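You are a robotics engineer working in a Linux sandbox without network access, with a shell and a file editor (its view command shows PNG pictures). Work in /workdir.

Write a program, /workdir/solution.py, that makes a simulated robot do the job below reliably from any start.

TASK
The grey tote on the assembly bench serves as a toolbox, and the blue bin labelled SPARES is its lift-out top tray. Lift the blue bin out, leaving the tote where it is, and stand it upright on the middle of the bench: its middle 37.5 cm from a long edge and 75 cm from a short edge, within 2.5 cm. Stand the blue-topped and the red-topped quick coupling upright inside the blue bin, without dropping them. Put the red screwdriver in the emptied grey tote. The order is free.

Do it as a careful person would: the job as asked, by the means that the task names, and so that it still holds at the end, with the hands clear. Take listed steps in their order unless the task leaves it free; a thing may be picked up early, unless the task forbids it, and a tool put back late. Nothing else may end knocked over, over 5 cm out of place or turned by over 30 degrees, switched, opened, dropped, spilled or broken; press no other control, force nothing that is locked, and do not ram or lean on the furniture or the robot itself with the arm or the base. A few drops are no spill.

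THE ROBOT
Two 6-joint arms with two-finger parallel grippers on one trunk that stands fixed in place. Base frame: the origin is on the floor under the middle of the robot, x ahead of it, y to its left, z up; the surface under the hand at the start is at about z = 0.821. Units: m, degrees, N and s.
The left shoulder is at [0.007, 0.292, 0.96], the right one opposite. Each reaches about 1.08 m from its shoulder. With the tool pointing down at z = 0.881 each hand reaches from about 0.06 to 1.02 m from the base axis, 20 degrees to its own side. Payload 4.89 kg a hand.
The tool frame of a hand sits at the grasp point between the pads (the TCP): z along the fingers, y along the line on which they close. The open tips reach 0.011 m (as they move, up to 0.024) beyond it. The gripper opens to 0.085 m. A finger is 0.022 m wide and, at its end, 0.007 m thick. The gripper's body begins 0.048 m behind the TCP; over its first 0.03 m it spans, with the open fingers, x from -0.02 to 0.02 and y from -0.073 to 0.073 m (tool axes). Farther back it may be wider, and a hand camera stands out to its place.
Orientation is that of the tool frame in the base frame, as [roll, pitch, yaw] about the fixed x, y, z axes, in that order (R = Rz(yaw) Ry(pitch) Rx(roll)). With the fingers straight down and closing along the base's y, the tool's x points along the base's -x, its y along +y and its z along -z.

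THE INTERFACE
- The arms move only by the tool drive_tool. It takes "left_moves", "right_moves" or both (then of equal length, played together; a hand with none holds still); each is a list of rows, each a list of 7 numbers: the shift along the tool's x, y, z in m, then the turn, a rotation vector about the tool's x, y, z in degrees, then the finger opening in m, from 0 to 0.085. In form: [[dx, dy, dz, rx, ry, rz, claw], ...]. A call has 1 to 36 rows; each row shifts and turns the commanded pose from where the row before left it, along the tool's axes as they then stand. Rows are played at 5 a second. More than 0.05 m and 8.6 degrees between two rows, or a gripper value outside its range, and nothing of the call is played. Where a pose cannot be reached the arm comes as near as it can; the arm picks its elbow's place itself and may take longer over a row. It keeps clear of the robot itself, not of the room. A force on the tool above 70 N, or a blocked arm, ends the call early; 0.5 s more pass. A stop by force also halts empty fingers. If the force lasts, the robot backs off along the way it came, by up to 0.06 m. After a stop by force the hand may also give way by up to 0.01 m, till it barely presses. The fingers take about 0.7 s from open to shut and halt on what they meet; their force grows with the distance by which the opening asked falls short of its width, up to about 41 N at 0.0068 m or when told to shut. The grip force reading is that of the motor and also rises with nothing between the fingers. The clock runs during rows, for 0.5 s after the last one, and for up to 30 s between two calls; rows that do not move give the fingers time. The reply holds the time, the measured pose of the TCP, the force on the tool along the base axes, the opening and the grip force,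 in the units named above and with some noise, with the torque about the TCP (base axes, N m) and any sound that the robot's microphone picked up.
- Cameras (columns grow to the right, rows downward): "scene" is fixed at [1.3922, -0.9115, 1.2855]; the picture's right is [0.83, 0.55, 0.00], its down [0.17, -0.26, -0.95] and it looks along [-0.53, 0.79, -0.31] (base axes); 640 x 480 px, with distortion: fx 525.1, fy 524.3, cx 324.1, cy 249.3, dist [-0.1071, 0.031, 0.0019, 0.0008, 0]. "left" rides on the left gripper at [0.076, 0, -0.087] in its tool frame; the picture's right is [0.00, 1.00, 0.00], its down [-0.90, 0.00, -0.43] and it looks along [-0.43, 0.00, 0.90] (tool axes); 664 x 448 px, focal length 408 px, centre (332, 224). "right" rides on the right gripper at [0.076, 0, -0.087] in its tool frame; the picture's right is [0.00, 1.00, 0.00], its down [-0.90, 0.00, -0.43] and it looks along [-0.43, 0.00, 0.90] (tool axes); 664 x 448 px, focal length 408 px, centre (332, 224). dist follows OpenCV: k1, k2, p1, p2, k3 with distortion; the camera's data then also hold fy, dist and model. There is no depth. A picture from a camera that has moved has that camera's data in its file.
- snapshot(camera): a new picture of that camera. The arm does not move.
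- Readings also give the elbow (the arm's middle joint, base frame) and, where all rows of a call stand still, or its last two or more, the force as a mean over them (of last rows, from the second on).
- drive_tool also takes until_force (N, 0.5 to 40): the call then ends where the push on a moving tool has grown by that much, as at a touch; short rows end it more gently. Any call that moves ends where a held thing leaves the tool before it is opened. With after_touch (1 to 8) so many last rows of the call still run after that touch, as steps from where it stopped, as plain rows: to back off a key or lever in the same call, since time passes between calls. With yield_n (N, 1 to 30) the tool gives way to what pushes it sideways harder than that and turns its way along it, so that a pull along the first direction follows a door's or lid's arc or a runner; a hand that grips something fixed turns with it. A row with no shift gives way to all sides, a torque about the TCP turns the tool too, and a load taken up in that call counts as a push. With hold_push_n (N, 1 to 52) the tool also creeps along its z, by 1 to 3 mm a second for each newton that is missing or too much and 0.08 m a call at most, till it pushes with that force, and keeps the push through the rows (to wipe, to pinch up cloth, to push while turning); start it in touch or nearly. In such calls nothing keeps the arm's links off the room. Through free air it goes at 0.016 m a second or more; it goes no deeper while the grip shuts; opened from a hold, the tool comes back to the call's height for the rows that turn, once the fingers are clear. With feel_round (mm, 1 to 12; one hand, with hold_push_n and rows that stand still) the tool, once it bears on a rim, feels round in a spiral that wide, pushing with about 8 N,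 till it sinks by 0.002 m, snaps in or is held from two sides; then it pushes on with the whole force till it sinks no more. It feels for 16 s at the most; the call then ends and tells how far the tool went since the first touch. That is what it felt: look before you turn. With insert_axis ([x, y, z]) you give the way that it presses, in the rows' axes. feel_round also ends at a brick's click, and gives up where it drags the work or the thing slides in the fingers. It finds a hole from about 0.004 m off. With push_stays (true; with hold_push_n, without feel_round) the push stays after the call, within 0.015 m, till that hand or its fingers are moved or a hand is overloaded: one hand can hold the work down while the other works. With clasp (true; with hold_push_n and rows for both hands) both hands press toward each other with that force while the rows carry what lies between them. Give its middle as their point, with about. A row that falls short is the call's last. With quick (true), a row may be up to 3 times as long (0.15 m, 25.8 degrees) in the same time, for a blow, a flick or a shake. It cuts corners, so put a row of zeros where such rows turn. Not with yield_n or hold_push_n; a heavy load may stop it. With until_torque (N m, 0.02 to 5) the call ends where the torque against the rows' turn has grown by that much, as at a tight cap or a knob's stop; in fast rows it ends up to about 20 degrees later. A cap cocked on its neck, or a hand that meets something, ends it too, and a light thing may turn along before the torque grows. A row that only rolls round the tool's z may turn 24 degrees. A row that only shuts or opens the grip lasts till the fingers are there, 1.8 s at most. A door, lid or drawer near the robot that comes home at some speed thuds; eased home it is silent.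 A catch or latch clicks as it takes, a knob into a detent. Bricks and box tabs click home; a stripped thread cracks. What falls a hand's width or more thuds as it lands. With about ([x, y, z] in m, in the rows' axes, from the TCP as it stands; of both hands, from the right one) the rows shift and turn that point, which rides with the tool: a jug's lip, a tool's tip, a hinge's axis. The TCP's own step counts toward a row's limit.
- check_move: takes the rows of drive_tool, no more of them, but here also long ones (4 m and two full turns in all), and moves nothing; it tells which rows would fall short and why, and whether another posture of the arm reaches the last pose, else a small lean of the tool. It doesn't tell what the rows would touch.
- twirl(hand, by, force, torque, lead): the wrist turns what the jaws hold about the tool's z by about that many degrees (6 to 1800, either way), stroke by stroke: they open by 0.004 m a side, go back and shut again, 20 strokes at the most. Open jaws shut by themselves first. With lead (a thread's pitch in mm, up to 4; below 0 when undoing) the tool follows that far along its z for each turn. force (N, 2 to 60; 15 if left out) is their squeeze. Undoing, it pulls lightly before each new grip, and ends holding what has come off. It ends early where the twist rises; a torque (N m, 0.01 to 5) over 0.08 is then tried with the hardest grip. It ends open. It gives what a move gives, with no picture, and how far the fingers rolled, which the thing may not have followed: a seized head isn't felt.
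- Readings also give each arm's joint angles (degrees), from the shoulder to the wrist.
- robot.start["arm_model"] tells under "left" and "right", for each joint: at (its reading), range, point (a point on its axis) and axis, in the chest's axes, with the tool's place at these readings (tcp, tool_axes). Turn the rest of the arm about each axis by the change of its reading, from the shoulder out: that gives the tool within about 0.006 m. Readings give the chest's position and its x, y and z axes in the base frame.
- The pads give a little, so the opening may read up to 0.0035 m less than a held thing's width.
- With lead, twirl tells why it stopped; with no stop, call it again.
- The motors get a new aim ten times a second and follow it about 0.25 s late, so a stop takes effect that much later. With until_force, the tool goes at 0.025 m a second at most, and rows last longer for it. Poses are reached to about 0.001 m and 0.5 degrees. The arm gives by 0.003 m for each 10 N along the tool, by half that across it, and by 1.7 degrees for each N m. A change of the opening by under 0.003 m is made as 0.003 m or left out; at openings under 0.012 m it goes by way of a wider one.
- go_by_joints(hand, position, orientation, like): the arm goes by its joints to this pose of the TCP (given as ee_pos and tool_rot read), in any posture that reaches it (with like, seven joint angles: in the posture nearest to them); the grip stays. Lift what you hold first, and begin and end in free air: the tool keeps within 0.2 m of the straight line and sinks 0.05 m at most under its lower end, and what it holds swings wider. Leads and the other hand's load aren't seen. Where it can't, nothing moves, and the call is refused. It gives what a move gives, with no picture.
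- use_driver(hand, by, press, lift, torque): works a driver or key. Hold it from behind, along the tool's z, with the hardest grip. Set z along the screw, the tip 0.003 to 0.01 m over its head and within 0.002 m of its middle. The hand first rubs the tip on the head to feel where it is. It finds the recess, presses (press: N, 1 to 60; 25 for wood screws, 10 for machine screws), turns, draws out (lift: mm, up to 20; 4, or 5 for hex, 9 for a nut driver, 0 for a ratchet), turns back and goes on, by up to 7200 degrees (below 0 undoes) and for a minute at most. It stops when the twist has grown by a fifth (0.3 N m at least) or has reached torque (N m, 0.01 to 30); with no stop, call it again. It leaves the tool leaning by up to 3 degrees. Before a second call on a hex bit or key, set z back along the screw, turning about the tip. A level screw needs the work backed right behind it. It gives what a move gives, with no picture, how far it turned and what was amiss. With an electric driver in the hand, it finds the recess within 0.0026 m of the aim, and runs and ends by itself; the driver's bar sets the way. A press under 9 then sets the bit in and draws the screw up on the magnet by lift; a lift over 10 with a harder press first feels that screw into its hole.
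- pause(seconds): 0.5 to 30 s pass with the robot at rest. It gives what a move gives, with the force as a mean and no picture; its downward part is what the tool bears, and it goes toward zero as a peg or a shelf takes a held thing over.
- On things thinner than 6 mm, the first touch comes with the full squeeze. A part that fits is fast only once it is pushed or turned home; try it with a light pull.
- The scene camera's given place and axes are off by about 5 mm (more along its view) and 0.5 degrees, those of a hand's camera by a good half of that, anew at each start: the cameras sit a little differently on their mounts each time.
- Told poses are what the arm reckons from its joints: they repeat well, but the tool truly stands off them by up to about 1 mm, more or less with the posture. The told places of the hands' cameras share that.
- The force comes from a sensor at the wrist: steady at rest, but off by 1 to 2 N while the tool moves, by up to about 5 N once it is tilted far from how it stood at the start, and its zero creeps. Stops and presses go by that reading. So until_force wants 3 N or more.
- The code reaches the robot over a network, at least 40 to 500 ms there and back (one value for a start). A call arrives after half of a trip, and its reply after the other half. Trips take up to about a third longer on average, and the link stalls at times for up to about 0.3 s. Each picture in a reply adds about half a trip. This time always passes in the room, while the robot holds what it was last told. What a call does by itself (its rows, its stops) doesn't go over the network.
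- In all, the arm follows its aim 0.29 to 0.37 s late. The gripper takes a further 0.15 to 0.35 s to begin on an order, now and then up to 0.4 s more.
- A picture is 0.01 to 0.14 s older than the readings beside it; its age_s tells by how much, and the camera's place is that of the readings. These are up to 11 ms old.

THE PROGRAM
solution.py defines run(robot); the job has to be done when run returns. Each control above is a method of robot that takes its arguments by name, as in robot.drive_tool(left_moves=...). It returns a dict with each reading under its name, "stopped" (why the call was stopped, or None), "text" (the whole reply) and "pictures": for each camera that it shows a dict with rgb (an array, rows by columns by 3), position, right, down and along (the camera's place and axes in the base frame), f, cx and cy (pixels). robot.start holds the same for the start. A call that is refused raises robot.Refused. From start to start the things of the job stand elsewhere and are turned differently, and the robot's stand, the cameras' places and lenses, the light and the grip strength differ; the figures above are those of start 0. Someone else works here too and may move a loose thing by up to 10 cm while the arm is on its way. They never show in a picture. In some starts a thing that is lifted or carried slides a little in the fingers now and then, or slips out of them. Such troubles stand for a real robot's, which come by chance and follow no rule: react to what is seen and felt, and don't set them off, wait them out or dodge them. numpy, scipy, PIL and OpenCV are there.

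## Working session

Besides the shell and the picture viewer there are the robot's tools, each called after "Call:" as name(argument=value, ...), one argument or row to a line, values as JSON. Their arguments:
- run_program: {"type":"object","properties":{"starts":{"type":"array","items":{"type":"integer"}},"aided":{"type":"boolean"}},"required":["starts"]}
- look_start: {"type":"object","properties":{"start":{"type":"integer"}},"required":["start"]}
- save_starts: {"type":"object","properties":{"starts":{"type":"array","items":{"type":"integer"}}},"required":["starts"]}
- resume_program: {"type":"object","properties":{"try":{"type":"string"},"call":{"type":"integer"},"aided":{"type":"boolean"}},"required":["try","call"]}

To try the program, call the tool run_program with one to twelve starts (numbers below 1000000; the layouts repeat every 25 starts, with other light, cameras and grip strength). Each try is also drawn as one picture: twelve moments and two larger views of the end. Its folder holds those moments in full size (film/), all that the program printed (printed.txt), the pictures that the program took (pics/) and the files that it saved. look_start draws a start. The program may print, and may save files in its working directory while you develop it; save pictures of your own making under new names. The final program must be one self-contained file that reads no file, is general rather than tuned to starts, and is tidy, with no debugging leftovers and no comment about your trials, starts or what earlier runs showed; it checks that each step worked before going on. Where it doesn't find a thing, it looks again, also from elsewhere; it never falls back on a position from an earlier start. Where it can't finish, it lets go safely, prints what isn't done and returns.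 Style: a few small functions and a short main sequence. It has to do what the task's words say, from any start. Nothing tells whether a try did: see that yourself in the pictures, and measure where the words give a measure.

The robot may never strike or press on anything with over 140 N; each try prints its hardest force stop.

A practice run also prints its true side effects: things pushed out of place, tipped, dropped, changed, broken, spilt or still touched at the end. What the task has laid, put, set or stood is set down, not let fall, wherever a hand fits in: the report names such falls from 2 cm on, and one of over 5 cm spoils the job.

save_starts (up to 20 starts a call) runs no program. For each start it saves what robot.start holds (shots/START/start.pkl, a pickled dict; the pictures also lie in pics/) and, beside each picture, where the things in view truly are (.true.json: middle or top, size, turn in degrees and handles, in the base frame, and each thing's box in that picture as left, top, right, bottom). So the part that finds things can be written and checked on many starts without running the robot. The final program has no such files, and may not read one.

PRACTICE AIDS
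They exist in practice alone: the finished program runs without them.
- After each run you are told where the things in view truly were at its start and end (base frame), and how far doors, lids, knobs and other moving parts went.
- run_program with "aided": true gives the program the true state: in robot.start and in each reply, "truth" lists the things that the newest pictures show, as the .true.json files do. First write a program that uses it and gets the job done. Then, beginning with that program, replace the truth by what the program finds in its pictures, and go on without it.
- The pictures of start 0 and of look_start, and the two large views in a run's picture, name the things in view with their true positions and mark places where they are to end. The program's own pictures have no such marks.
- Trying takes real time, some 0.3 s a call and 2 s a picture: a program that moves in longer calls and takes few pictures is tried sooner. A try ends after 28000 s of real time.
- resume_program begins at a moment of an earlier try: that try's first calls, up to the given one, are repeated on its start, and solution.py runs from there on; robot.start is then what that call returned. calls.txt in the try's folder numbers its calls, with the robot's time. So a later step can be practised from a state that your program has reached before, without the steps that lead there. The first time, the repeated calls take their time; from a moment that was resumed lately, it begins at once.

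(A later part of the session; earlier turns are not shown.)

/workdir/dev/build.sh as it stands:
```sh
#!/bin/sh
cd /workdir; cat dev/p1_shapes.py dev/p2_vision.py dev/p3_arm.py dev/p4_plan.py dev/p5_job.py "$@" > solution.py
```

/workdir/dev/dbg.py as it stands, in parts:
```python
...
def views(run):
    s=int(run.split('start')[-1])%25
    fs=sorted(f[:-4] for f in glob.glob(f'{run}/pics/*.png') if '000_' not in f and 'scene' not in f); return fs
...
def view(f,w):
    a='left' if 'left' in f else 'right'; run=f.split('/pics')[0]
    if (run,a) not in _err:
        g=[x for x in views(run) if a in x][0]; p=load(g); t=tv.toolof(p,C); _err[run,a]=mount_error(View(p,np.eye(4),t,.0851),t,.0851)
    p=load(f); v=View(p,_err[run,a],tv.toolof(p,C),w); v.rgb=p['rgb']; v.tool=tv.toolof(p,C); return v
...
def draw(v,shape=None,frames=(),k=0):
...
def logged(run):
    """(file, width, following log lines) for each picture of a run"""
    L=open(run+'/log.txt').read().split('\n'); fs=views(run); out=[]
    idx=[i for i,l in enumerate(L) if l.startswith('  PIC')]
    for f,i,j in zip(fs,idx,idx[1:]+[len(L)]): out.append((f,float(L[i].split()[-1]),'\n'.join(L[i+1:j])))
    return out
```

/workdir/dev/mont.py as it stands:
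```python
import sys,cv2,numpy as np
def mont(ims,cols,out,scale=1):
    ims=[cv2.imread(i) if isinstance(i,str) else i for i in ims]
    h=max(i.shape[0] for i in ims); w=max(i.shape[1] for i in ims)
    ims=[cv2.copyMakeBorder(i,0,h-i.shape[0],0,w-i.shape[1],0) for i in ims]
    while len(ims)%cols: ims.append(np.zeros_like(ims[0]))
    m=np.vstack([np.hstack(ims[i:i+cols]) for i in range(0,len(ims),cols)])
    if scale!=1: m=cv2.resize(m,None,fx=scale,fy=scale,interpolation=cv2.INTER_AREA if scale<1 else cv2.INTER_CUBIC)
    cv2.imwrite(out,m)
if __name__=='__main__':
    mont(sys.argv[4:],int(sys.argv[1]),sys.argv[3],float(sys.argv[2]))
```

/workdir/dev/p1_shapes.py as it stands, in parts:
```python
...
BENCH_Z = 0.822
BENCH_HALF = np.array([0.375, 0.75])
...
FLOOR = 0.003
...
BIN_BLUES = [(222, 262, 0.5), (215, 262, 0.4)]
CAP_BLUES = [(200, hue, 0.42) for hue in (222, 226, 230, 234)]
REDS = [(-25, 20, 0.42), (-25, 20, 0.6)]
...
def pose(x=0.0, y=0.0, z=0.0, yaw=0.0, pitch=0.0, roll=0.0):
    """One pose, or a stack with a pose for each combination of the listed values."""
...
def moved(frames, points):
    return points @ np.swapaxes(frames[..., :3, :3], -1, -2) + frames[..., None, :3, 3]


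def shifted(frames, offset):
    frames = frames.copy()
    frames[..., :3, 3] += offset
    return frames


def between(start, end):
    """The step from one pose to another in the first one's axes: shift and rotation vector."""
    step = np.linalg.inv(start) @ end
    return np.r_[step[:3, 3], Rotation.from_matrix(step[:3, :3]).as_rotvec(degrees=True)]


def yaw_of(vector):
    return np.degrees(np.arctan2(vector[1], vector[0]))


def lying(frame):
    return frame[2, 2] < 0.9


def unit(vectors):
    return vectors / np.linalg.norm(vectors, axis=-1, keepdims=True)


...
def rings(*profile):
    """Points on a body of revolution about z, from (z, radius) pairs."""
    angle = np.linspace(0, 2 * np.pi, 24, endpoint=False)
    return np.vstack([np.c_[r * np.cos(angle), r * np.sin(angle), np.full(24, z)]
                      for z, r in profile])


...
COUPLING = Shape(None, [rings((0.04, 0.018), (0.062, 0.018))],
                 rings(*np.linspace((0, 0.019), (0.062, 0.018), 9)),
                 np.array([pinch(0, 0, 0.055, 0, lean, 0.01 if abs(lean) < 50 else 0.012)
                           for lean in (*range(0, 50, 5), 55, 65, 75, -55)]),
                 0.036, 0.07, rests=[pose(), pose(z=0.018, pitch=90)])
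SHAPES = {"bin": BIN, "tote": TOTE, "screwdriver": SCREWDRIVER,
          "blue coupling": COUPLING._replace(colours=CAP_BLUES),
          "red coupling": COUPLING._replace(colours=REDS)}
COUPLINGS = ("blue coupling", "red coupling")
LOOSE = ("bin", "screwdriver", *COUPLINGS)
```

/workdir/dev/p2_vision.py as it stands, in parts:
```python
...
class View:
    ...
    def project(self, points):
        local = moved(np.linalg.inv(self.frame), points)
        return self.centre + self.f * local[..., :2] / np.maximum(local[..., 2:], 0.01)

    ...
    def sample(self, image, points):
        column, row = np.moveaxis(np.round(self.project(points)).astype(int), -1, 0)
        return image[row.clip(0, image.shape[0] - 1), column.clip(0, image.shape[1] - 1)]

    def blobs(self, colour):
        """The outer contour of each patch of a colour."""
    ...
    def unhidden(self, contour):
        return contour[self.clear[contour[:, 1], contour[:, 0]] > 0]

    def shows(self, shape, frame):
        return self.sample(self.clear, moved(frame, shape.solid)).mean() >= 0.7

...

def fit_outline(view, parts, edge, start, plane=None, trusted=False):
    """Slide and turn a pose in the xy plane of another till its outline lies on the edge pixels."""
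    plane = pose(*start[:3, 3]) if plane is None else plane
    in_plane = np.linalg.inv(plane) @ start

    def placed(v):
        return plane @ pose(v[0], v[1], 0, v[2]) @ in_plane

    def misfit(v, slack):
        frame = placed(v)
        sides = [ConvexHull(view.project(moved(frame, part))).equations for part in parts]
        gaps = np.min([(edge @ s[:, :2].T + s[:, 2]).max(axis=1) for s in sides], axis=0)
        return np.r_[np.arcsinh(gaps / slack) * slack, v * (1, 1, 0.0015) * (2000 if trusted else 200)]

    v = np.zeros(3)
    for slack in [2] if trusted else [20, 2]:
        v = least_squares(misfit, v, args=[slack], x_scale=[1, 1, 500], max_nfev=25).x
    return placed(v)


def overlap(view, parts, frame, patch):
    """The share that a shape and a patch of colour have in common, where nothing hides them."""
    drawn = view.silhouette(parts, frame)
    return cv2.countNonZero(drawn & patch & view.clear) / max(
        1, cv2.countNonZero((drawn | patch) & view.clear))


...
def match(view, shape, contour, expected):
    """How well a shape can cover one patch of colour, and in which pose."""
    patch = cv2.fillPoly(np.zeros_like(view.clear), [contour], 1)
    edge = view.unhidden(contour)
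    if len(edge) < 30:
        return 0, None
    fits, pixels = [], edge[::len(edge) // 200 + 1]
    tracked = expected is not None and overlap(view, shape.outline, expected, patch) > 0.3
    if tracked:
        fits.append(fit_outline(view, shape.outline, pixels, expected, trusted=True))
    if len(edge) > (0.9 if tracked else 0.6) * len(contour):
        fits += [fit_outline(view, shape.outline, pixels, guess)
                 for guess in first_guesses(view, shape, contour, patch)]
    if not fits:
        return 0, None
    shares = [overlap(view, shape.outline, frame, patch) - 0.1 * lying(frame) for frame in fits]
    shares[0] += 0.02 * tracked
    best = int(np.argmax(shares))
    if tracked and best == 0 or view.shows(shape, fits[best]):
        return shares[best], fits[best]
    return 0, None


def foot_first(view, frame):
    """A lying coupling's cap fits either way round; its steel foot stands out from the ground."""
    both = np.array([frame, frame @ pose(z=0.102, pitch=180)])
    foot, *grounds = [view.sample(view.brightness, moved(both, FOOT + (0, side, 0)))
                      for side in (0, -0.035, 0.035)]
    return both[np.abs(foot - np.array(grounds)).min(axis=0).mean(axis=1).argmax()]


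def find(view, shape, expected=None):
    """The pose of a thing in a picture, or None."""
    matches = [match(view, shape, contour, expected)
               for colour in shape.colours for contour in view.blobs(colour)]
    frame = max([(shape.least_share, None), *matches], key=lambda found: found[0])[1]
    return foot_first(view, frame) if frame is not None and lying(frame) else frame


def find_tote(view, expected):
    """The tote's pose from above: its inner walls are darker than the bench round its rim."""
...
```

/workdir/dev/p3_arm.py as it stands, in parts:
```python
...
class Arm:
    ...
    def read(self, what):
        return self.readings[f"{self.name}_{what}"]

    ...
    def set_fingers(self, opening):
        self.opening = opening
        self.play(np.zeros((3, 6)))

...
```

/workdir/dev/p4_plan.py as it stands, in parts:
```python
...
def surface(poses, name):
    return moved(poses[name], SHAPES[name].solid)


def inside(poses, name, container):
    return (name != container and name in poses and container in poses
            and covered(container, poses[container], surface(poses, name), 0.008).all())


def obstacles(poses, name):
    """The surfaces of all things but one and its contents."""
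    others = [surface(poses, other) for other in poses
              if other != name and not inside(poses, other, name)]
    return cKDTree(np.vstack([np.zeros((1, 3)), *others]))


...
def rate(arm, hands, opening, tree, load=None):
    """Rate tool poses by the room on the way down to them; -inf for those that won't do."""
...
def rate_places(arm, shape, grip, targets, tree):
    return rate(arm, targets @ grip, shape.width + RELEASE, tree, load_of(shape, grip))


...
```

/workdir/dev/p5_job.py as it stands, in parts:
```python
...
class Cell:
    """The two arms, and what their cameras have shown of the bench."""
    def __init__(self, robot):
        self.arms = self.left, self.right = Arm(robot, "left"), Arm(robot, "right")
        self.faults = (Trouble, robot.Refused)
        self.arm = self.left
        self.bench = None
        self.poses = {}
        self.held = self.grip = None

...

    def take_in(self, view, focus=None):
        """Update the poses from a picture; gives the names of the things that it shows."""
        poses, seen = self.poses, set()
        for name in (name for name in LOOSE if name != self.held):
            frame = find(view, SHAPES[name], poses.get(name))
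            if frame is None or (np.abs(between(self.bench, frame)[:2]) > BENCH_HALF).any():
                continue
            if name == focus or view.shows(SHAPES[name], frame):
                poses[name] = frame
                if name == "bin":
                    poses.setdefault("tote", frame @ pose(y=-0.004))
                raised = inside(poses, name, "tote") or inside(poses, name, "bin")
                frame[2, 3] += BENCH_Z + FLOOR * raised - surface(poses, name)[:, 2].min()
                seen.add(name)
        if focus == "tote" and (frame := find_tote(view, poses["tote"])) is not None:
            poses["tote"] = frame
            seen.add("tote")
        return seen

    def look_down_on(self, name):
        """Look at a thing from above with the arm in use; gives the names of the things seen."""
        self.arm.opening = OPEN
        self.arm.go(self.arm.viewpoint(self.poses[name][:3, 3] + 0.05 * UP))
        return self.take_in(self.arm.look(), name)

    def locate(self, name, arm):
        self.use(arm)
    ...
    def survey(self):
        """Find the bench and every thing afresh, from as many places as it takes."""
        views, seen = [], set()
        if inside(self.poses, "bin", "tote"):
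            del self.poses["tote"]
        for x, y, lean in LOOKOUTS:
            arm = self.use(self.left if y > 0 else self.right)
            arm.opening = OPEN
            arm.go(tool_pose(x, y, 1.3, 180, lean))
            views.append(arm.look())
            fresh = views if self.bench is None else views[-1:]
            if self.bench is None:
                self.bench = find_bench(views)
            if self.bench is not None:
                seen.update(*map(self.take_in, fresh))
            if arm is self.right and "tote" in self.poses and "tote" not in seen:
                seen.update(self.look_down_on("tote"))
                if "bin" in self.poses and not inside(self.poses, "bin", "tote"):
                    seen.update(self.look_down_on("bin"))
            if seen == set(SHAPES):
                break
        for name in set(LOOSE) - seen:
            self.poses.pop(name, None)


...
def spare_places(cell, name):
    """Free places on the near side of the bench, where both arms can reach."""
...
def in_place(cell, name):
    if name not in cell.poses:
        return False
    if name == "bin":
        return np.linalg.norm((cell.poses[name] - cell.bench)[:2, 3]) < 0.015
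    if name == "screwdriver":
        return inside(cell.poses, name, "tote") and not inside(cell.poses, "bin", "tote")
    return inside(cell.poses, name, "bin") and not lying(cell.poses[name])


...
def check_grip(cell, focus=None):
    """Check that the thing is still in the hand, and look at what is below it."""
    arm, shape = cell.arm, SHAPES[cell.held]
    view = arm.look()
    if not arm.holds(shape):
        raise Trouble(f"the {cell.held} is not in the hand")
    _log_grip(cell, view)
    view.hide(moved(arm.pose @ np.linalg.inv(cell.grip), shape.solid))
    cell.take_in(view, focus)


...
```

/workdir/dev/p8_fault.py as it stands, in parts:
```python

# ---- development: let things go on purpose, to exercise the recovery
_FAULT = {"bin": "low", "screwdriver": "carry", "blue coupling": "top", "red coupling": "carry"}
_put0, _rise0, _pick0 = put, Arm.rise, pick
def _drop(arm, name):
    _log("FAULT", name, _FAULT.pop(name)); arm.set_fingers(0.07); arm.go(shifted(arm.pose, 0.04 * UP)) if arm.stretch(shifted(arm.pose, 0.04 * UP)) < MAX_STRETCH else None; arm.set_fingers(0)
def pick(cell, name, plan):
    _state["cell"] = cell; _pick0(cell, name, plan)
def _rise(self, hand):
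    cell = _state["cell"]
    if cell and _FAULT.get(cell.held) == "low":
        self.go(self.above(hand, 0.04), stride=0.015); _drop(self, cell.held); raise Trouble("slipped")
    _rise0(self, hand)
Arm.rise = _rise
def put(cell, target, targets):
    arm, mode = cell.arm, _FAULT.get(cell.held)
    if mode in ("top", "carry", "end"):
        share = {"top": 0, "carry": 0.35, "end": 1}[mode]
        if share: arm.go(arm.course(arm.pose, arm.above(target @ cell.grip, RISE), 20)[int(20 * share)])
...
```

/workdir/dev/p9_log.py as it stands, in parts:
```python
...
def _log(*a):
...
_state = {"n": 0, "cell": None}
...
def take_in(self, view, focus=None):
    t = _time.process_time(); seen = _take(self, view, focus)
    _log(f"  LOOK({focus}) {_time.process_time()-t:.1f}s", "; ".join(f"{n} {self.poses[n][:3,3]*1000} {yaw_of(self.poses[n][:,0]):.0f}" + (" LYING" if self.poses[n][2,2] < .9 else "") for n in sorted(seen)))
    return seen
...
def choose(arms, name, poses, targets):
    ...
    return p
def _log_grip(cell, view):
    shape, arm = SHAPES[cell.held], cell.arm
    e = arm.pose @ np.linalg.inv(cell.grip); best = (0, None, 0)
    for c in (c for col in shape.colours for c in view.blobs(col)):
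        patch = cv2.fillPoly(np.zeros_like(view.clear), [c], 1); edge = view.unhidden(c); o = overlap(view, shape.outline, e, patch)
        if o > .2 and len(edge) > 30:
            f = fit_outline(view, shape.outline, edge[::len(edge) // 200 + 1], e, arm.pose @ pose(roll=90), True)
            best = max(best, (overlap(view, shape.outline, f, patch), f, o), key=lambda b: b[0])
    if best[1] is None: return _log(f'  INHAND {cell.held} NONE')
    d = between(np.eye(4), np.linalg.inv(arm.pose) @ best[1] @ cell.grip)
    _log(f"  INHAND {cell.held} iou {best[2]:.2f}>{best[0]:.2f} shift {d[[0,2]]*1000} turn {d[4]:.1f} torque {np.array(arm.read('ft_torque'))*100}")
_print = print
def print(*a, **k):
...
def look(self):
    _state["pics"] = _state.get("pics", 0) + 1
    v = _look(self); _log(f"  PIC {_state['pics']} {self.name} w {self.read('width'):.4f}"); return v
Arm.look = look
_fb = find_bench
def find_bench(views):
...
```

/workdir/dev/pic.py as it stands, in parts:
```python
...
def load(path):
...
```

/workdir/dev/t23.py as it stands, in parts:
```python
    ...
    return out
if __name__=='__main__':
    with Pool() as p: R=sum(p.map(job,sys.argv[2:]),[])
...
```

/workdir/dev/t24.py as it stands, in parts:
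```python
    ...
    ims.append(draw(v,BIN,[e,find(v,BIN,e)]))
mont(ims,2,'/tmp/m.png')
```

```bash
cd /workdir; cat > dev/t25.py <<'EOF'
from dbg import *
# fit the cap's lower edge and radius on upright couplings seen from the side
data=[]
for run in sorted(glob.glob('runs/014_start*'))[:8]:
    for f,w,t in logged(run)[:26]:
        if 'INHAND' in t: continue
        v=view(f,w)
        for name in COUPLINGS:
            if name not in t: continue
            sh=SHAPES[name]._replace(rests=[pose()]); g=find(v,sh)
            if g is None: continue
            ray=unit(v.frame[:3,3]-g[:3,3])
            if ray[2]>.93: continue
            best=max(((overlap(v,sh.outline,g,cv2.fillPoly(np.zeros_like(v.clear),[c],1)),c) for col in sh.colours for c in v.blobs(col)),key=lambda b:b[0])
            e=v.unhidden(best[1])
            if len(e)>.95*len(best[1]): data.append((v,g,e,cv2.fillPoly(np.zeros_like(v.clear),[best[1]],1)))
print(len(data))
for z0 in (.04,.038,.036,.034,.032):
    row=[]
    for r in (.018,.0185,.019):
        parts=[rings((z0,r),(.062,r))]
        s=[overlap(v,parts,fit_outline(v,parts,e[::len(e)//100+1],g,trusted=True),p) for v,g,e,p in data]
        row.append('%.3f/%.3f'%(np.median(s),np.min(s)))
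    print(z0,row)
EOF
python3 dev/t25.py --offline
```

```text
20
0.04 ['0.959/0.873', '0.923/0.824', '0.890/0.795']
0.038 ['0.946/0.854', '0.905/0.811', '0.871/0.785']
0.036 ['0.929/0.846', '0.887/0.797', '0.847/0.768']
0.034 ['0.912/0.825', '0.867/0.783', '0.836/0.745']
0.032 ['0.892/0.797', '0.856/0.767', '0.821/0.743']
```

```bash
cd /workdir; sed -i 's/for z0 in (.04,.038,.036,.034,.032)/for z0 in (.044,.042,.041,.04)/; s/for r in (.018,.0185,.019)/for r in (.017,.0175,.018)/' dev/t25.py; python3 dev/t25.py --offline; cat > dev/t26.py <<'EOF'
from dbg import *
CASES=[('runs/016_start4','blue coupling',(.735,.474),197,330),('runs/016_start4','red coupling',(.905,.26),245,330),('runs/016_start6','blue coupling',(.796,.305),173,330),('runs/016_start7','blue coupling',(.801,.137),227,310),('runs/016_start13','red coupling',(.863,.309),232,270)]
def lying_views():
    for run,name,xy,l0,l1 in CASES:
        lines=open(run+'/log.txt').read().split('\n'); ns=[int(l.split()[1]) for l in lines[l0:l1] if l.startswith('  PIC')]
        L=logged(run); k=0; spots=[]
        for n in ns:
            f,w,t=L[n-1]
            if 'INHAND' in t: continue
            v=view(f,w); p=np.array([[*xy,.84]])
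            if not v.sample(v.clear,p)[0] or any(np.linalg.norm(v.frame[:3,3]-s)<.02 for s in spots): continue
            spots.append(v.frame[:3,3]); yield run,name,n,v,p
if __name__=='__main__':
  ims=[]
  for run,name,n,v,p in lying_views():
    sh=SHAPES[name]; res=[]
    for rests in (sh.rests[:1],sh.rests[1:]):
        s=sh._replace(rests=rests,least_share=.2); g=find(v,s)
        res.append((0 if g is None else max(overlap(v,sh.outline,g,cv2.fillPoly(np.zeros_like(v.clear),[c],1)) for col in sh.colours for c in v.blobs(col)),g))
    im=draw(v,sh,[res[1][1]]); g=res[1][1]
    if g is not None: cv2.circle(im,tuple(v.project(g[None,:3,3])[0].astype(int)),2,(0,0,255),-1)
    c=v.project(p)[0]; r=int(408*.065/np.linalg.norm(v.frame[:3,3]-p[0]))
    im=cv2.resize(cv2.getRectSubPix(im,(2*r,2*r),tuple(map(float,c))),(180,180),interpolation=cv2.INTER_CUBIC)
    cv2.putText(im,'%s:%d u%.2f l%.2f'%(run[14:],n,res[0][0],res[1][0]),(2,12),0,.42,(0,0,0),1); ims.append(im)
  mont(ims,8,'/tmp/m.png')
EOF
python3 dev/t26.py --offline
```

```text
20
0.044 ['0.889/0.832', '0.916/0.875', '0.930/0.901']
0.042 ['0.913/0.853', '0.939/0.908', '0.949/0.897']
0.041 ['0.923/0.877', '0.952/0.913', '0.956/0.885']
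0.04 ['0.934/0.878', '0.955/0.910', '0.959/0.873']
```

View /tmp/m.png

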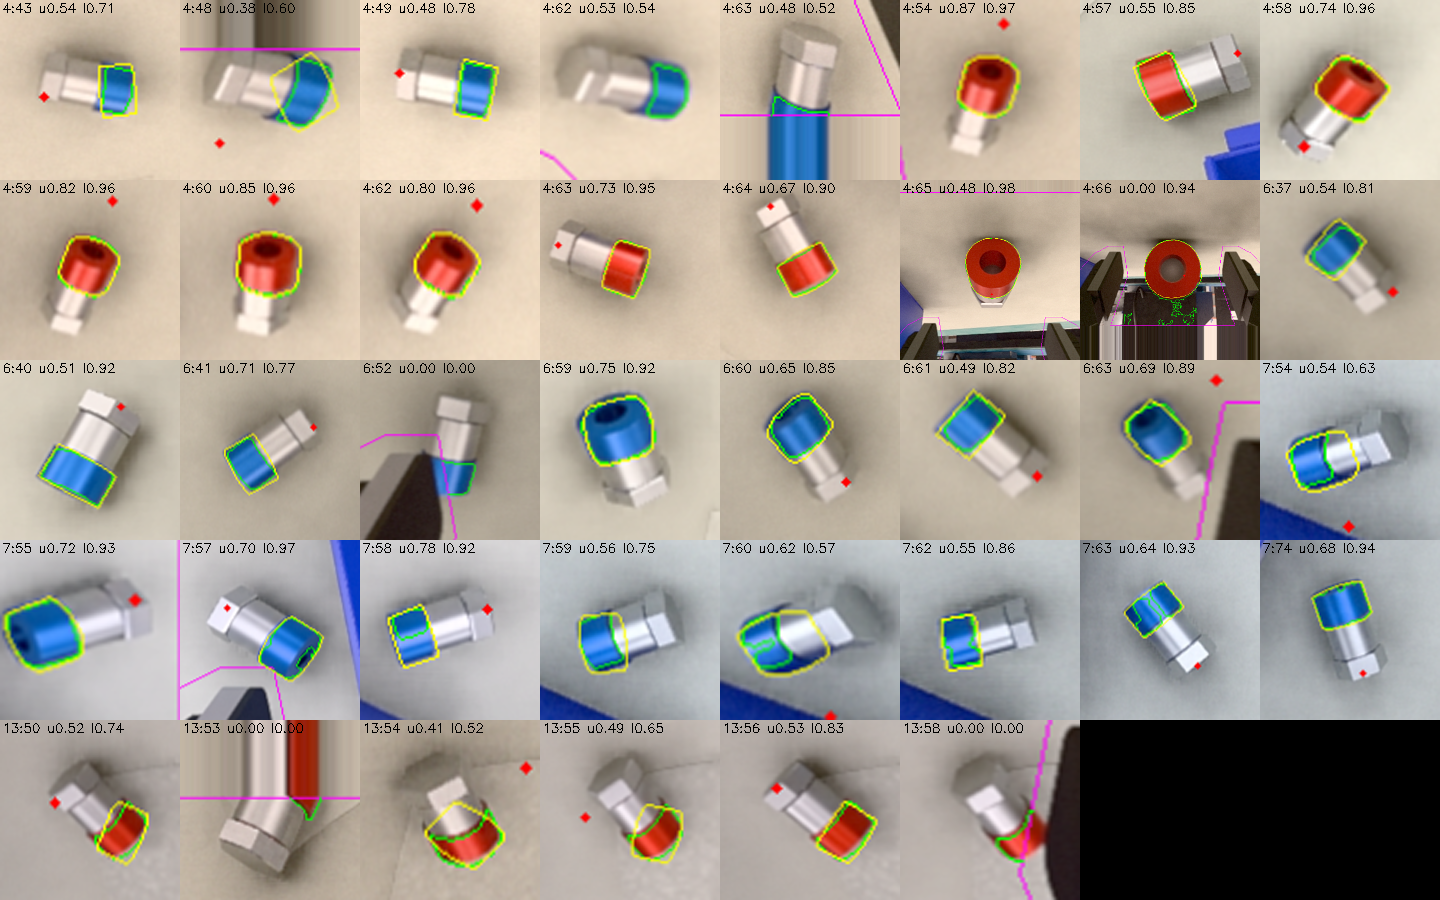

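```bash
cd /workdir; cat > dev/t27.py <<'EOF'
from dbg import *
# can the in-hand outline fit undo a known error in the believed grip?
def cases(run):
    L=open(run+'/log.txt').read().split('\n'); fs=views(run); n=-1; plan=None; seen={}; out=[]
    for i,l in enumerate(L):
        if l.startswith('  PIC'): n+=1; w=float(l.split()[-1])
        m=re.match(r'CHOOSE (.*) \d+\.\ds \w+ score \S+ hand \[(.*?)\] rpy\[(.*?)\]',l)
        if m: hand=pose(*np.array(m[2].split(),float)/1000,*np.array(m[3].split(),float)[::-1]); name=m[1]; thing=seen[name]
        if 'LOOK(' in l:
            for m in re.finditer(r'(blue coupling|red coupling|screwdriver|bin) \[([^\]]*)\] (-?\d+)',l.split(')',1)[1]): seen[m[1]]=pose(*np.array(m[2].split(),float)/1000,float(m[3]))
        if 'INHAND' in l: out.append((name,fs[n],w,np.linalg.inv(thing)@hand))
    return out
def fit(v,shape,e,trusted):
    best=(0,e,0)
    for c in (c for col in shape.colours for c in v.blobs(col)):
        patch=cv2.fillPoly(np.zeros_like(v.clear),[c],1); edge=v.unhidden(c); o=overlap(v,shape.outline,e,patch)
        if o>.2 and len(edge)>30:
            f=fit_outline(v,shape.outline,edge[::len(edge)//200+1],e,v.tool@pose(roll=90),trusted)
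            best=max(best,(overlap(v,shape.outline,f,patch),f,o),key=lambda b:b[0])
    return best
if __name__=='__main__':
  R={}
  for run in sorted(glob.glob('runs/014_start*'))[:8]:
    for name,f,w,grip in cases(run):
        v=view(f,w); sh=SHAPES[name]; true=v.tool@np.linalg.inv(grip)
        for k,err in dict(none=pose(),turn15=pose(z=.012)@pose(pitch=15)@pose(z=-.012),turn_15=pose(z=.012)@pose(pitch=-15)@pose(z=-.012),x8=pose(x=.008),z8=pose(z=-.008)).items():
            s,g,o=fit(v,sh,v.tool@err@np.linalg.inv(grip),False)
            d=between(true,g); mid=sh.solid.mean(axis=0)[None]
            R.setdefault((name[-8:],k),[]).append((o,s,np.linalg.norm(d[3:]),1000*np.linalg.norm(moved(true,mid)-moved(g,mid))))
  for k,r in sorted(R.items()):
    r=np.array(r); print(k,len(r),'before %.2f..%.2f..%.2f'%tuple(np.percentile(r[:,0],[0,50,100])),'gain %.2f..%.2f..%.2f'%tuple(np.percentile(r[:,1]-r[:,0],[0,50,100])),'turn err',np.percentile(r[:,2],[50,90,100]),'mm',np.percentile(r[:,3],[50,90,100]))
EOF
time python3 dev/t27.py --offline
```

```text
('bin', 'none') 24 before 0.98..0.99..1.00 gain -0.00..0.01..0.01 turn err [11.1 24.7 56.4] mm [35.2 65.5 69.2]
('bin', 'turn15') 24 before 0.97..0.99..0.99 gain -0.22..0.01..0.02 turn err [ 8.8 24.3 24.8] mm [ 38.3  99.  112.5]
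('bin', 'turn_15') 24 before 0.84..0.99..1.00 gain 0.00..0.00..0.16 turn err [ 6.  24.4 34.3] mm [33.9 66.7 70.4]
('bin', 'x8') 24 before 0.98..0.99..1.00 gain -0.21..0.01..0.02 turn err [ 6.8 16.4 19.8] mm [ 34.6  80.4 116.6]
('bin', 'z8') 24 before 0.98..0.99..1.00 gain -0.00..0.01..0.02 turn err [10.7 24.8 56.4] mm [38.4 67.6 68.8]
('coupling', 'none') 48 before 0.78..0.92..0.98 gain 0.00..0.05..0.19 turn err [ 5.4 12.3 22. ] mm [ 3.2  8.7 15.2]
('coupling', 'turn15') 48 before 0.71..0.90..0.97 gain -0.00..0.08..0.26 turn err [ 9.2 22.8 43.4] mm [ 5.2 12.4 14.7]
('coupling', 'turn_15') 48 before 0.74..0.91..0.96 gain 0.01..0.06..0.20 turn err [10.4 19.1 47.5] mm [ 4.5 10.  16.2]
('coupling', 'x8') 48 before 0.53..0.69..0.81 gain 0.13..0.29..0.44 turn err [ 5.1 14.2 59.2] mm [ 3.3  8.7 26.5]
('coupling', 'z8') 48 before 0.58..0.72..0.80 gain 0.17..0.25..0.37 turn err [  5.3  20.3 118.8] mm [ 3.2 12.6 31.9]
('ewdriver', 'none') 24 before 0.93..0.95..0.96 gain -0.00..0.01..0.03 turn err [0.7 7.9 8.5] mm [3.3 6.3 7. ]
('ewdriver', 'turn15') 24 before 0.77..0.82..0.95 gain 0.02..0.15..0.19 turn err [0.8 8.1 8.7] mm [3.  6.2 6.5]
('ewdriver', 'turn_15') 24 before 0.81..0.89..0.93 gain 0.05..0.08..0.15 turn err [0.6 7.7 8.3] mm [2.7 6.2 7.1]
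('ewdriver', 'x8') 24 before 0.80..0.84..0.87 gain 0.10..0.12..0.15 turn err [0.7 7.9 8.5] mm [3.3 6.1 6.5]
('ewdriver', 'z8') 24 before 0.84..0.87..0.94 gain 0.03..0.08..0.12 turn err [0.8 7.9 8.5] mm [3.1 6.1 6.5]
real	0m34.939s
user	0m34.613s
sys	0m0.484s
```

```bash
cd /workdir; cp -r dev /tmp/dev_before_merit; python3 - <<'EOF'
def edit(p,*pairs):
    s=open(p).read()
    for a,b in pairs:
        assert s.count(a)==1,(p,a)
        s=s.replace(a,b)
    open(p,'w').write(s)
edit('dev/p1_shapes.py',
 ('for hue in (222, 226, 230, 234)]','for hue in (222, 226, 230, 234, 242)]'),
 ('''def lying(frame):''','''def apart(one, other):
    return np.linalg.norm((one - other)[:2, 3])


def lying(frame):'''))
edit('dev/p2_vision.py',
 ('''def fit_outline(view, parts, edge, start, plane=None, trusted=False):
    """Slide and turn a pose in the xy plane of another till its outline lies on the edge pixels."""
    plane = pose(*start[:3, 3]) if plane is None else plane
    in_plane = np.linalg.inv(plane) @ start

    def placed(v):
        return plane @ pose(v[0], v[1], 0, v[2]) @ in_plane
''','''def fit_outline(view, parts, edge, start, trusted=False):
    """Slide and turn a pose on its level till the outline lies on the edge pixels."""
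    def placed(v):
        return shifted(pose(v[0], v[1], 0, v[2]) @ shifted(start, -start[:3, 3]), start[:3, 3])
'''),
 ('''    best = int(np.argmax(shares))
    if tracked and best == 0 or view.shows(shape, fits[best]):
''','''    best = int(np.argmax(shares))
    enough = shares[best] > (0.6 if lying(fits[best]) else shape.least_share)
    if enough and (tracked and best == 0 or view.shows(shape, fits[best])):
'''),
 ('''    """The pose of a thing in a picture, or None."""
''','''    """How well a thing shows in a picture, and its pose; None if it doesn't show."""
'''),
 ('''    frame = max([(shape.least_share, None), *matches], key=lambda found: found[0])[1]
    return foot_first(view, frame) if frame is not None and lying(frame) else frame
''','''    return max(matches, key=lambda found: found[0], default=(0, None))
'''))
edit('dev/p5_job.py',
 ('''        self.poses = {}
''','''        self.poses, self.merits = {}, {}
'''),
 ('''    def take_in(self, view, focus=None):
        """Update the poses from a picture; gives the names of the things that it shows."""
        poses, seen = self.poses, set()
        for name in (name for name in LOOSE if name != self.held):
            frame = find(view, SHAPES[name], poses.get(name))
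            if frame is None or (np.abs(between(self.bench, frame)[:2]) > BENCH_HALF).any():
                continue
            if name == focus or view.shows(SHAPES[name], frame):
                poses[name] = frame
                if name == "bin":
                    poses.setdefault("tote", frame @ pose(y=-0.004))
                raised = inside(poses, name, "tote") or inside(poses, name, "bin")
                frame[2, 3] += BENCH_Z + FLOOR * raised - surface(poses, name)[:, 2].min()
                seen.add(name)
        if focus == "tote" and (frame := find_tote(view, poses["tote"])) is not None:
            poses["tote"] = frame
            seen.add("tote")
        return seen
''','''    def believes(self, view, name, frame, merit, focus):
        """A sighting that is unlike the last one counts only if it fits better than that did."""
        near = name in self.poses and apart(frame, self.poses[name]) < 0.15
        if near and name == focus:
            return True
        on_bench = (np.abs(between(self.bench, frame)[:2]) < BENCH_HALF).all()
        return (on_bench and view.shows(SHAPES[name], frame)
                and (near and not lying(frame) or merit > self.merits.get(name, 0)))

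    def note(self, name, frame):
        """Keep a thing's pose, resting on the bench or on the floor of what it is in."""
        self.poses[name] = frame
        if name == "bin":
            self.poses.setdefault("tote", frame @ pose(y=-0.004))
        raised = inside(self.poses, name, "tote") or inside(self.poses, name, "bin")
        frame[2, 3] += BENCH_Z + FLOOR * raised - surface(self.poses, name)[:, 2].min()

    def take_in(self, view, focus=None):
        """Update the poses from a picture; gives the names of the things that it shows."""
        seen = set()
        for name in (name for name in LOOSE if name != self.held):
            merit, frame = find(view, SHAPES[name], self.poses.get(name))
            if frame is not None and self.believes(view, name, frame, merit, focus):
                self.note(name, frame)
                self.merits[name] = merit
                seen.add(name)
        if focus == "tote" and (frame := find_tote(view, self.poses["tote"])) is not None:
            self.poses["tote"] = frame
            seen.add("tote")
        return seen
'''),
 ('''        return self.take_in(self.arm.look(), name)

    def locate''','''        view = self.arm.look()
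        seen = self.take_in(view, name)
        if lying(self.poses[name]):
            self.poses[name] = foot_first(view, self.poses[name])
        return seen

    def locate'''),
 ('''        views, seen = [], set()
''','''        views, seen, self.merits = [], set(), {}
'''),
 ('''            if seen == set(SHAPES):''','''            if seen == set(SHAPES) and not any(map(lying, self.poses.values())):'''),
 ('''np.linalg.norm((cell.poses[name] - cell.bench)[:2, 3]) < 0.015''','''apart(cell.poses[name], cell.bench) < 0.015'''),
 ('''    _log_grip(cell, view)
''',''))
s=open('dev/p9_log.py').read()
a=s.index('def _log_grip'); b=s.index('_print = print')
s=s[:a]+'''def _log_grip(cell, view):
    shape, arm = SHAPES[cell.held], cell.arm
    e = arm.pose @ np.linalg.inv(cell.grip)
    o = max([0] + [overlap(view, shape.outline, e, cv2.fillPoly(np.zeros_like(view.clear), [c], 1)) for col in shape.colours for c in view.blobs(col)])
    _log(f"  INHAND {cell.held} iou {o:.2f}>{o:.2f} shift [0] turn 0 torque {np.array(arm.read('ft_torque'))*100}")
_init = Cell.__init__
def _init2(self, robot):
    _init(self, robot); _state["cell"] = self
Cell.__init__ = _init2
'''+s[b:]
s=s.replace('''w {self.read('width'):.4f}"); return v''','''w {self.read('width'):.4f}")
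    if _state["cell"].held: _log_grip(_state["cell"], v)
    return v''')
s=s.replace('''{yaw_of(self.poses[n][:,0]):.0f}" + (" LYING" if''','''{yaw_of(self.poses[n][:,2 if lying(self.poses[n]) else 0]):.0f} m{self.merits.get(n,0):.2f}" + (" LYING" if''')
open('dev/p9_log.py','w').write(s)
EOF
dev/build.sh dev/p9_log.py
cat > dev/t28.py <<'EOF'
from dbg import *
poses={'bin':pose(.9252,.0521,.822,-28),'tote':pose(.845,-.245,.822),'red coupling':pose(.693,.427,.822),'blue coupling':pose(.7904,.1677,.841,-71,90)}
class R: start=pickle.load(open('shots/7/start.pkl','rb'))
cell=Cell(R); cell.bench=pose(.925,.05,.822); cell.poses=poses
tree=obstacles(poses,'blue coupling'); P=spare_places(cell,'blue coupling'); print(len(P))
for arm in cell.arms:
  for lean,grip in zip((*range(0, 50, 5), 55, 65, 75, -55),COUPLING.grips):
    hands=poses['blue coupling']@pose(yaw=range(0,360,10))@grip
    t=rate(arm,hands,.07,tree); free=rate(arm,hands,.07,obstacles({}, 'x')); t2=rate(arm,hands,.055,tree)
    print(arm.name,lean,'take %.1f'%(t.max()*1e3),'narrow %.1f'%(t2.max()*1e3),'free %.1f'%(free.max()*1e3),'place %.1f'%(rate_places(arm,COUPLING,grip,P,tree).max()*1e3))
print(choose(cell.arms,'red coupling',poses,P[:0]))
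EOF
python3 dev/t28.py --offline
```

```text
Traceback (most recent call last):
  File "/workdir/dev/t28.py", line 4, in <module>
    cell=Cell(R); cell.bench=pose(.925,.05,.822); cell.poses=poses
  File "<string>", line 981, in _init2
  File "<string>", line 640, in __init__
AttributeError: type object 'R' has no attribute 'Refused'
```

```bash
cd /workdir; sed -i "s/^class R: start=\(.*\)$/class R: start=\1; Refused=KeyError/" dev/t28.py; python3 dev/t28.py --offline
```

```text
240
left 0 take -inf narrow -inf free -inf place 18.0
left 5 take -inf narrow -inf free -inf place 18.0
left 10 take -inf narrow -inf free -inf place 17.8
left 15 take -inf narrow -inf free -inf place 17.7
left 20 take -inf narrow -inf free -inf place 17.4
left 25 take -inf narrow -inf free -inf place 17.1
left 30 take -inf narrow -inf free -inf place 16.7
left 35 take -inf narrow -inf free -inf place 16.2
left 40 take -inf narrow -inf free -inf place 15.7
left 45 take -inf narrow -inf free -inf place 15.1
left 55 take -inf narrow -inf free 14.9 place 13.7
left 65 take -inf narrow -inf free 16.9 place 12.2
left 75 take -inf narrow -inf free 17.7 place 10.6
left -55 take -inf narrow -inf free 14.9 place 13.7
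right 0 take -inf narrow -inf free -inf place 18.0
right 5 take -inf narrow -inf free -inf place 18.0
right 10 take -inf narrow -inf free -inf place 17.8
right 15 take -inf narrow -inf free -inf place 17.7
right 20 take -inf narrow -inf free -inf place 17.4
right 25 take -inf narrow -inf free -inf place 17.1
right 30 take -inf narrow -inf free -inf place 16.7
right 35 take -inf narrow -inf free -inf place 16.2
right 40 take -inf narrow -inf free 14.3 place 15.7
right 45 take -inf narrow -inf free 15.0 place 15.1
right 55 take -inf narrow -inf free 16.1 place 13.7
right 65 take -inf narrow -inf free 16.9 place 12.2
right 75 take -inf narrow -inf free 17.5 place 10.6
right -55 take -inf narrow -inf free 16.1 place 13.7
CHOOSE red coupling 0.1s None
None
```

```bash
cd /workdir; python3 - <<'EOF'
p='dev/p8_fault.py'; s=open(p).read()
s=s.replace('_FAULT = {"bin": "low", "screwdriver": "carry", "blue coupling": "top", "red coupling": "carry"}','_FAULT = {"bin": "top", "screwdriver": "low", "blue coupling": "top", "red coupling": "top"}\nROUNDS = 1')
s=s.replace("arm.set_fingers(0.07);","arm.set_fingers(0.03 if name == 'bin' else 0.07);")
open(p,'w').write(s)
EOF
dev/build.sh dev/p9_log.py dev/p8_fault.py
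```

```text
(no output)
```

Call:
run_program(
  starts=[4,6,2,9,11,13],
)

```text
start 4: the program ran to its end; ended at 182 s after 78 calls; force stops 0; side effects: hang bin was dropped, not set down; picture: runs/017_start4/film.png
truly, at the start (base frame, m): picking bin middle [0.931, -0.241, 0.882], turned 0.0 degrees; left assembly bench top [0.925, 0.05, 0.822], turned 0.0 degrees; quick coupling middle [0.734, 0.326, 0.853], turned 38.0 degrees; spares bin in trolley slot 12 top [0.931, -0.242, 0.828], turned 0.0 degrees; quick coupling middle [1.032, 0.303, 0.853], turned -163.0 degrees; insulated screwdriver middle [0.678, -0.104, 0.836], turned 91.0 degrees; kit 4417 bin top [0.931, -0.246, 0.825], turned 0.0 degrees; picking bin middle [0.931, -0.245, 0.867], turned 0.0 degrees
truly, at the end (base frame, m): picking bin middle [0.893, -0.256, 0.901], turned -2.0 degrees; left assembly bench top [0.925, 0.05, 0.822], turned 0.0 degrees; quick coupling middle [0.734, 0.326, 0.853], turned 38.0 degrees; quick coupling middle [1.032, 0.303, 0.853], turned -163.0 degrees; insulated screwdriver middle [0.678, -0.104, 0.836], turned 91.0 degrees
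Trouble: slipped.
Trouble: the bin has moved.
Trouble: the bin has moved.
Trouble: the bin has moved.
Not in place: bin, screwdriver, blue coupling, red coupling

start 6: the program ran to its end; ended at 821 s after 338 calls; force stops 0; side effects: coupling tipped; coupling tipped; coupling was dropped, not set down; coupling was dropped, not set down; picture: runs/017_start6/film.png
truly, at the start (base frame, m): picking bin middle [0.875, -0.28, 0.882], turned 0.0 degrees; left assembly bench top [0.925, 0.1, 0.822], turned 0.0 degrees; quick coupling middle [0.842, 0.346, 0.853], turned 130.0 degrees; spares bin in trolley slot 12 top [0.875, -0.281, 0.828], turned 0.0 degrees; quick coupling middle [0.927, 0.259, 0.853], turned -62.0 degrees; insulated screwdriver middle [0.71, 0.208, 0.836], turned -28.0 degrees; kit 4417 bin top [0.875, -0.285, 0.825], turned 0.0 degrees
truly, at the end (base frame, m): picking bin middle [0.922, 0.094, 0.879], turned -28.0 degrees; left assembly bench top [0.925, 0.1, 0.822], turned 0.0 degrees; quick coupling middle [0.788, 0.294, 0.839], turned 134.0 degrees; spares bin in trolley slot 12 top [0.922, 0.093, 0.825], turned -28.0 degrees; quick coupling middle [0.987, 0.234, 0.839], turned -122.0 degrees; insulated screwdriver middle [0.877, -0.271, 0.839], turned -16.0 degrees; kit 4417 bin top [0.874, -0.283, 0.825], turned -1.0 degrees
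Trouble: slipped.
Trouble: slipped.
Trouble: slipped.
Trouble: the blue coupling has moved.
Trouble: the blue coupling has moved.
Trouble: slipped.
Trouble: the red coupling is nowhere to be seen.
Trouble: the red coupling is nowhere to be seen.
Trouble: the red coupling is nowhere to be seen.
Not in place: blue coupling, red coupling

start 2: the program ran to its end; ended at 147 s after 66 calls; force stops 0; side effects: hang bin was dropped, not set down; picture: runs/017_start2/film.png
truly, at the start (base frame, m): picking bin middle [0.925, -0.241, 0.882], turned 0.0 degrees; left assembly bench top [0.925, 0.05, 0.822], turned 0.0 degrees; quick coupling middle [0.675, 0.339, 0.853], turned 9.0 degrees; quick coupling middle [0.713, 0.441, 0.853], turned 74.0 degrees; insulated screwdriver middle [0.679, 0.191, 0.836], turned -82.0 degrees
truly, at the end (base frame, m): picking bin middle [0.899, -0.236, 0.882], turned -1.0 degrees; left assembly bench top [0.925, 0.05, 0.822], turned 0.0 degrees; quick coupling middle [0.675, 0.339, 0.853], turned 9.0 degrees; quick coupling middle [0.713, 0.441, 0.853], turned 74.0 degrees; insulated screwdriver middle [0.679, 0.191, 0.836], turned -82.0 degrees
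Trouble: slipped.
Trouble: there is no way to move the bin.
Trouble: there is no way to move the bin.
Trouble: there is no way to move the bin.
Not in place: bin, screwdriver, blue coupling, red coupling

start 9: the program ran to its end; ended at 378 s after 146 calls; force stops 0; side effects: hang bin was dropped, not set down; picture: runs/017_start9/film.png
truly, at the start (base frame, m): picking bin middle [0.875, -0.241, 0.882], turned 0.0 degrees; left assembly bench top [0.925, 0.1, 0.822], turned 0.0 degrees; quick coupling middle [0.695, 0.431, 0.853], turned -138.0 degrees; spares bin in trolley slot 12 top [0.875, -0.242, 0.828], turned 0.0 degrees; quick coupling middle [0.787, 0.465, 0.853], turned 177.0 degrees; insulated screwdriver middle [0.686, 0.152, 0.836], turned -139.0 degrees; kit 4417 bin top [0.875, -0.246, 0.825], turned 0.0 degrees
truly, at the end (base frame, m): picking bin middle [0.826, -0.253, 0.901], turned -4.0 degrees; left assembly bench top [0.925, 0.1, 0.822], turned 0.0 degrees; quick coupling middle [0.695, 0.431, 0.853], turned -138.0 degrees; quick coupling middle [0.787, 0.465, 0.853], turned 177.0 degrees; insulated screwdriver middle [0.686, 0.152, 0.836], turned -139.0 degrees
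Trouble: slipped.
Trouble: the right arm stopped: stopped in row 2 (right hand): the force on the tool changed by as much as was asked; the commanded pose now lies on the row's line, as far along as the tool got.
Trouble: the right arm stopped: stopped in row 2 (right hand): the force on the tool changed by as much as was asked; the commanded pose now lies on the row's line, as far along as the tool got.
Trouble: the right arm stopped: stopped in row 2 (right hand): the force on the tool changed by as much as was asked; the commanded pose now lies on the row's line, as far along as the tool got.
Not in place: bin, screwdriver, blue coupling, red coupling

start 11: the program ran to its end; ended at 305 s after 130 calls; force stops 0; side effects: hang bin was dropped, not set down; picture: runs/017_start11/film.png
truly, at the start (base frame, m): picking bin middle [0.88, -0.241, 0.882], turned 0.0 degrees; left assembly bench top [0.975, 0.05, 0.822], turned 0.0 degrees; quick coupling middle [0.787, 0.424, 0.853], turned 19.0 degrees; spares bin in trolley slot 12 top [0.88, -0.242, 0.828], turned 0.0 degrees; quick coupling middle [0.85, 0.237, 0.853], turned 46.0 degrees; insulated screwdriver middle [0.71, 0.023, 0.836], turned -121.0 degrees; kit 4417 bin top [0.88, -0.246, 0.825], turned 0.0 degrees
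truly, at the end (base frame, m): picking bin middle [0.839, -0.259, 0.902], turned -4.0 degrees; left assembly bench top [0.975, 0.05, 0.822], turned 0.0 degrees; quick coupling middle [0.787, 0.424, 0.853], turned 19.0 degrees; quick coupling middle [0.85, 0.237, 0.853], turned 46.0 degrees; insulated screwdriver middle [0.71, 0.023, 0.836], turned -121.0 degrees
Trouble: slipped.
Trouble: there is no way to move the bin.
Trouble: there is no way to move the bin.
Trouble: there is no way to move the bin.
Not in place: bin, screwdriver, blue coupling, red coupling

start 13: the program ran to its end; ended at 161 s after 68 calls; force stops 0; side effects: hang bin was dropped, not set down; picture: runs/017_start13/film.png
truly, at the start (base frame, m): picking bin middle [0.937, -0.291, 0.882], turned 0.0 degrees; left assembly bench top [0.925, 0.0, 0.822], turned 0.0 degrees; quick coupling middle [0.841, 0.21, 0.853], turned 174.0 degrees; spares bin in trolley slot 12 top [0.937, -0.292, 0.828], turned 0.0 degrees; quick coupling middle [0.753, 0.384, 0.853], turned 1.0 degrees; insulated screwdriver middle [0.652, -0.055, 0.836], turned -80.0 degrees; kit 4417 bin top [0.937, -0.296, 0.825], turned 0.0 degrees
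truly, at the end (base frame, m): picking bin middle [0.901, -0.303, 0.901], turned 0.0 degrees; left assembly bench top [0.925, 0.0, 0.822], turned 0.0 degrees; quick coupling middle [0.841, 0.21, 0.853], turned 174.0 degrees; spares bin in trolley slot 12 top [0.901, -0.316, 0.848], turned 0.0 degrees; quick coupling middle [0.753, 0.384, 0.853], turned 1.0 degrees; insulated screwdriver middle [0.652, -0.055, 0.836], turned -80.0 degrees
Trouble: slipped.
Trouble: there is no way to move the bin.
Trouble: there is no way to move the bin.
Trouble: there is no way to move the bin.
Not in place: bin, screwdriver, blue coupling, red coupling
```

```bash
cd /workdir; dev/build.sh dev/p9_log.py
```

```text
(no output)
```

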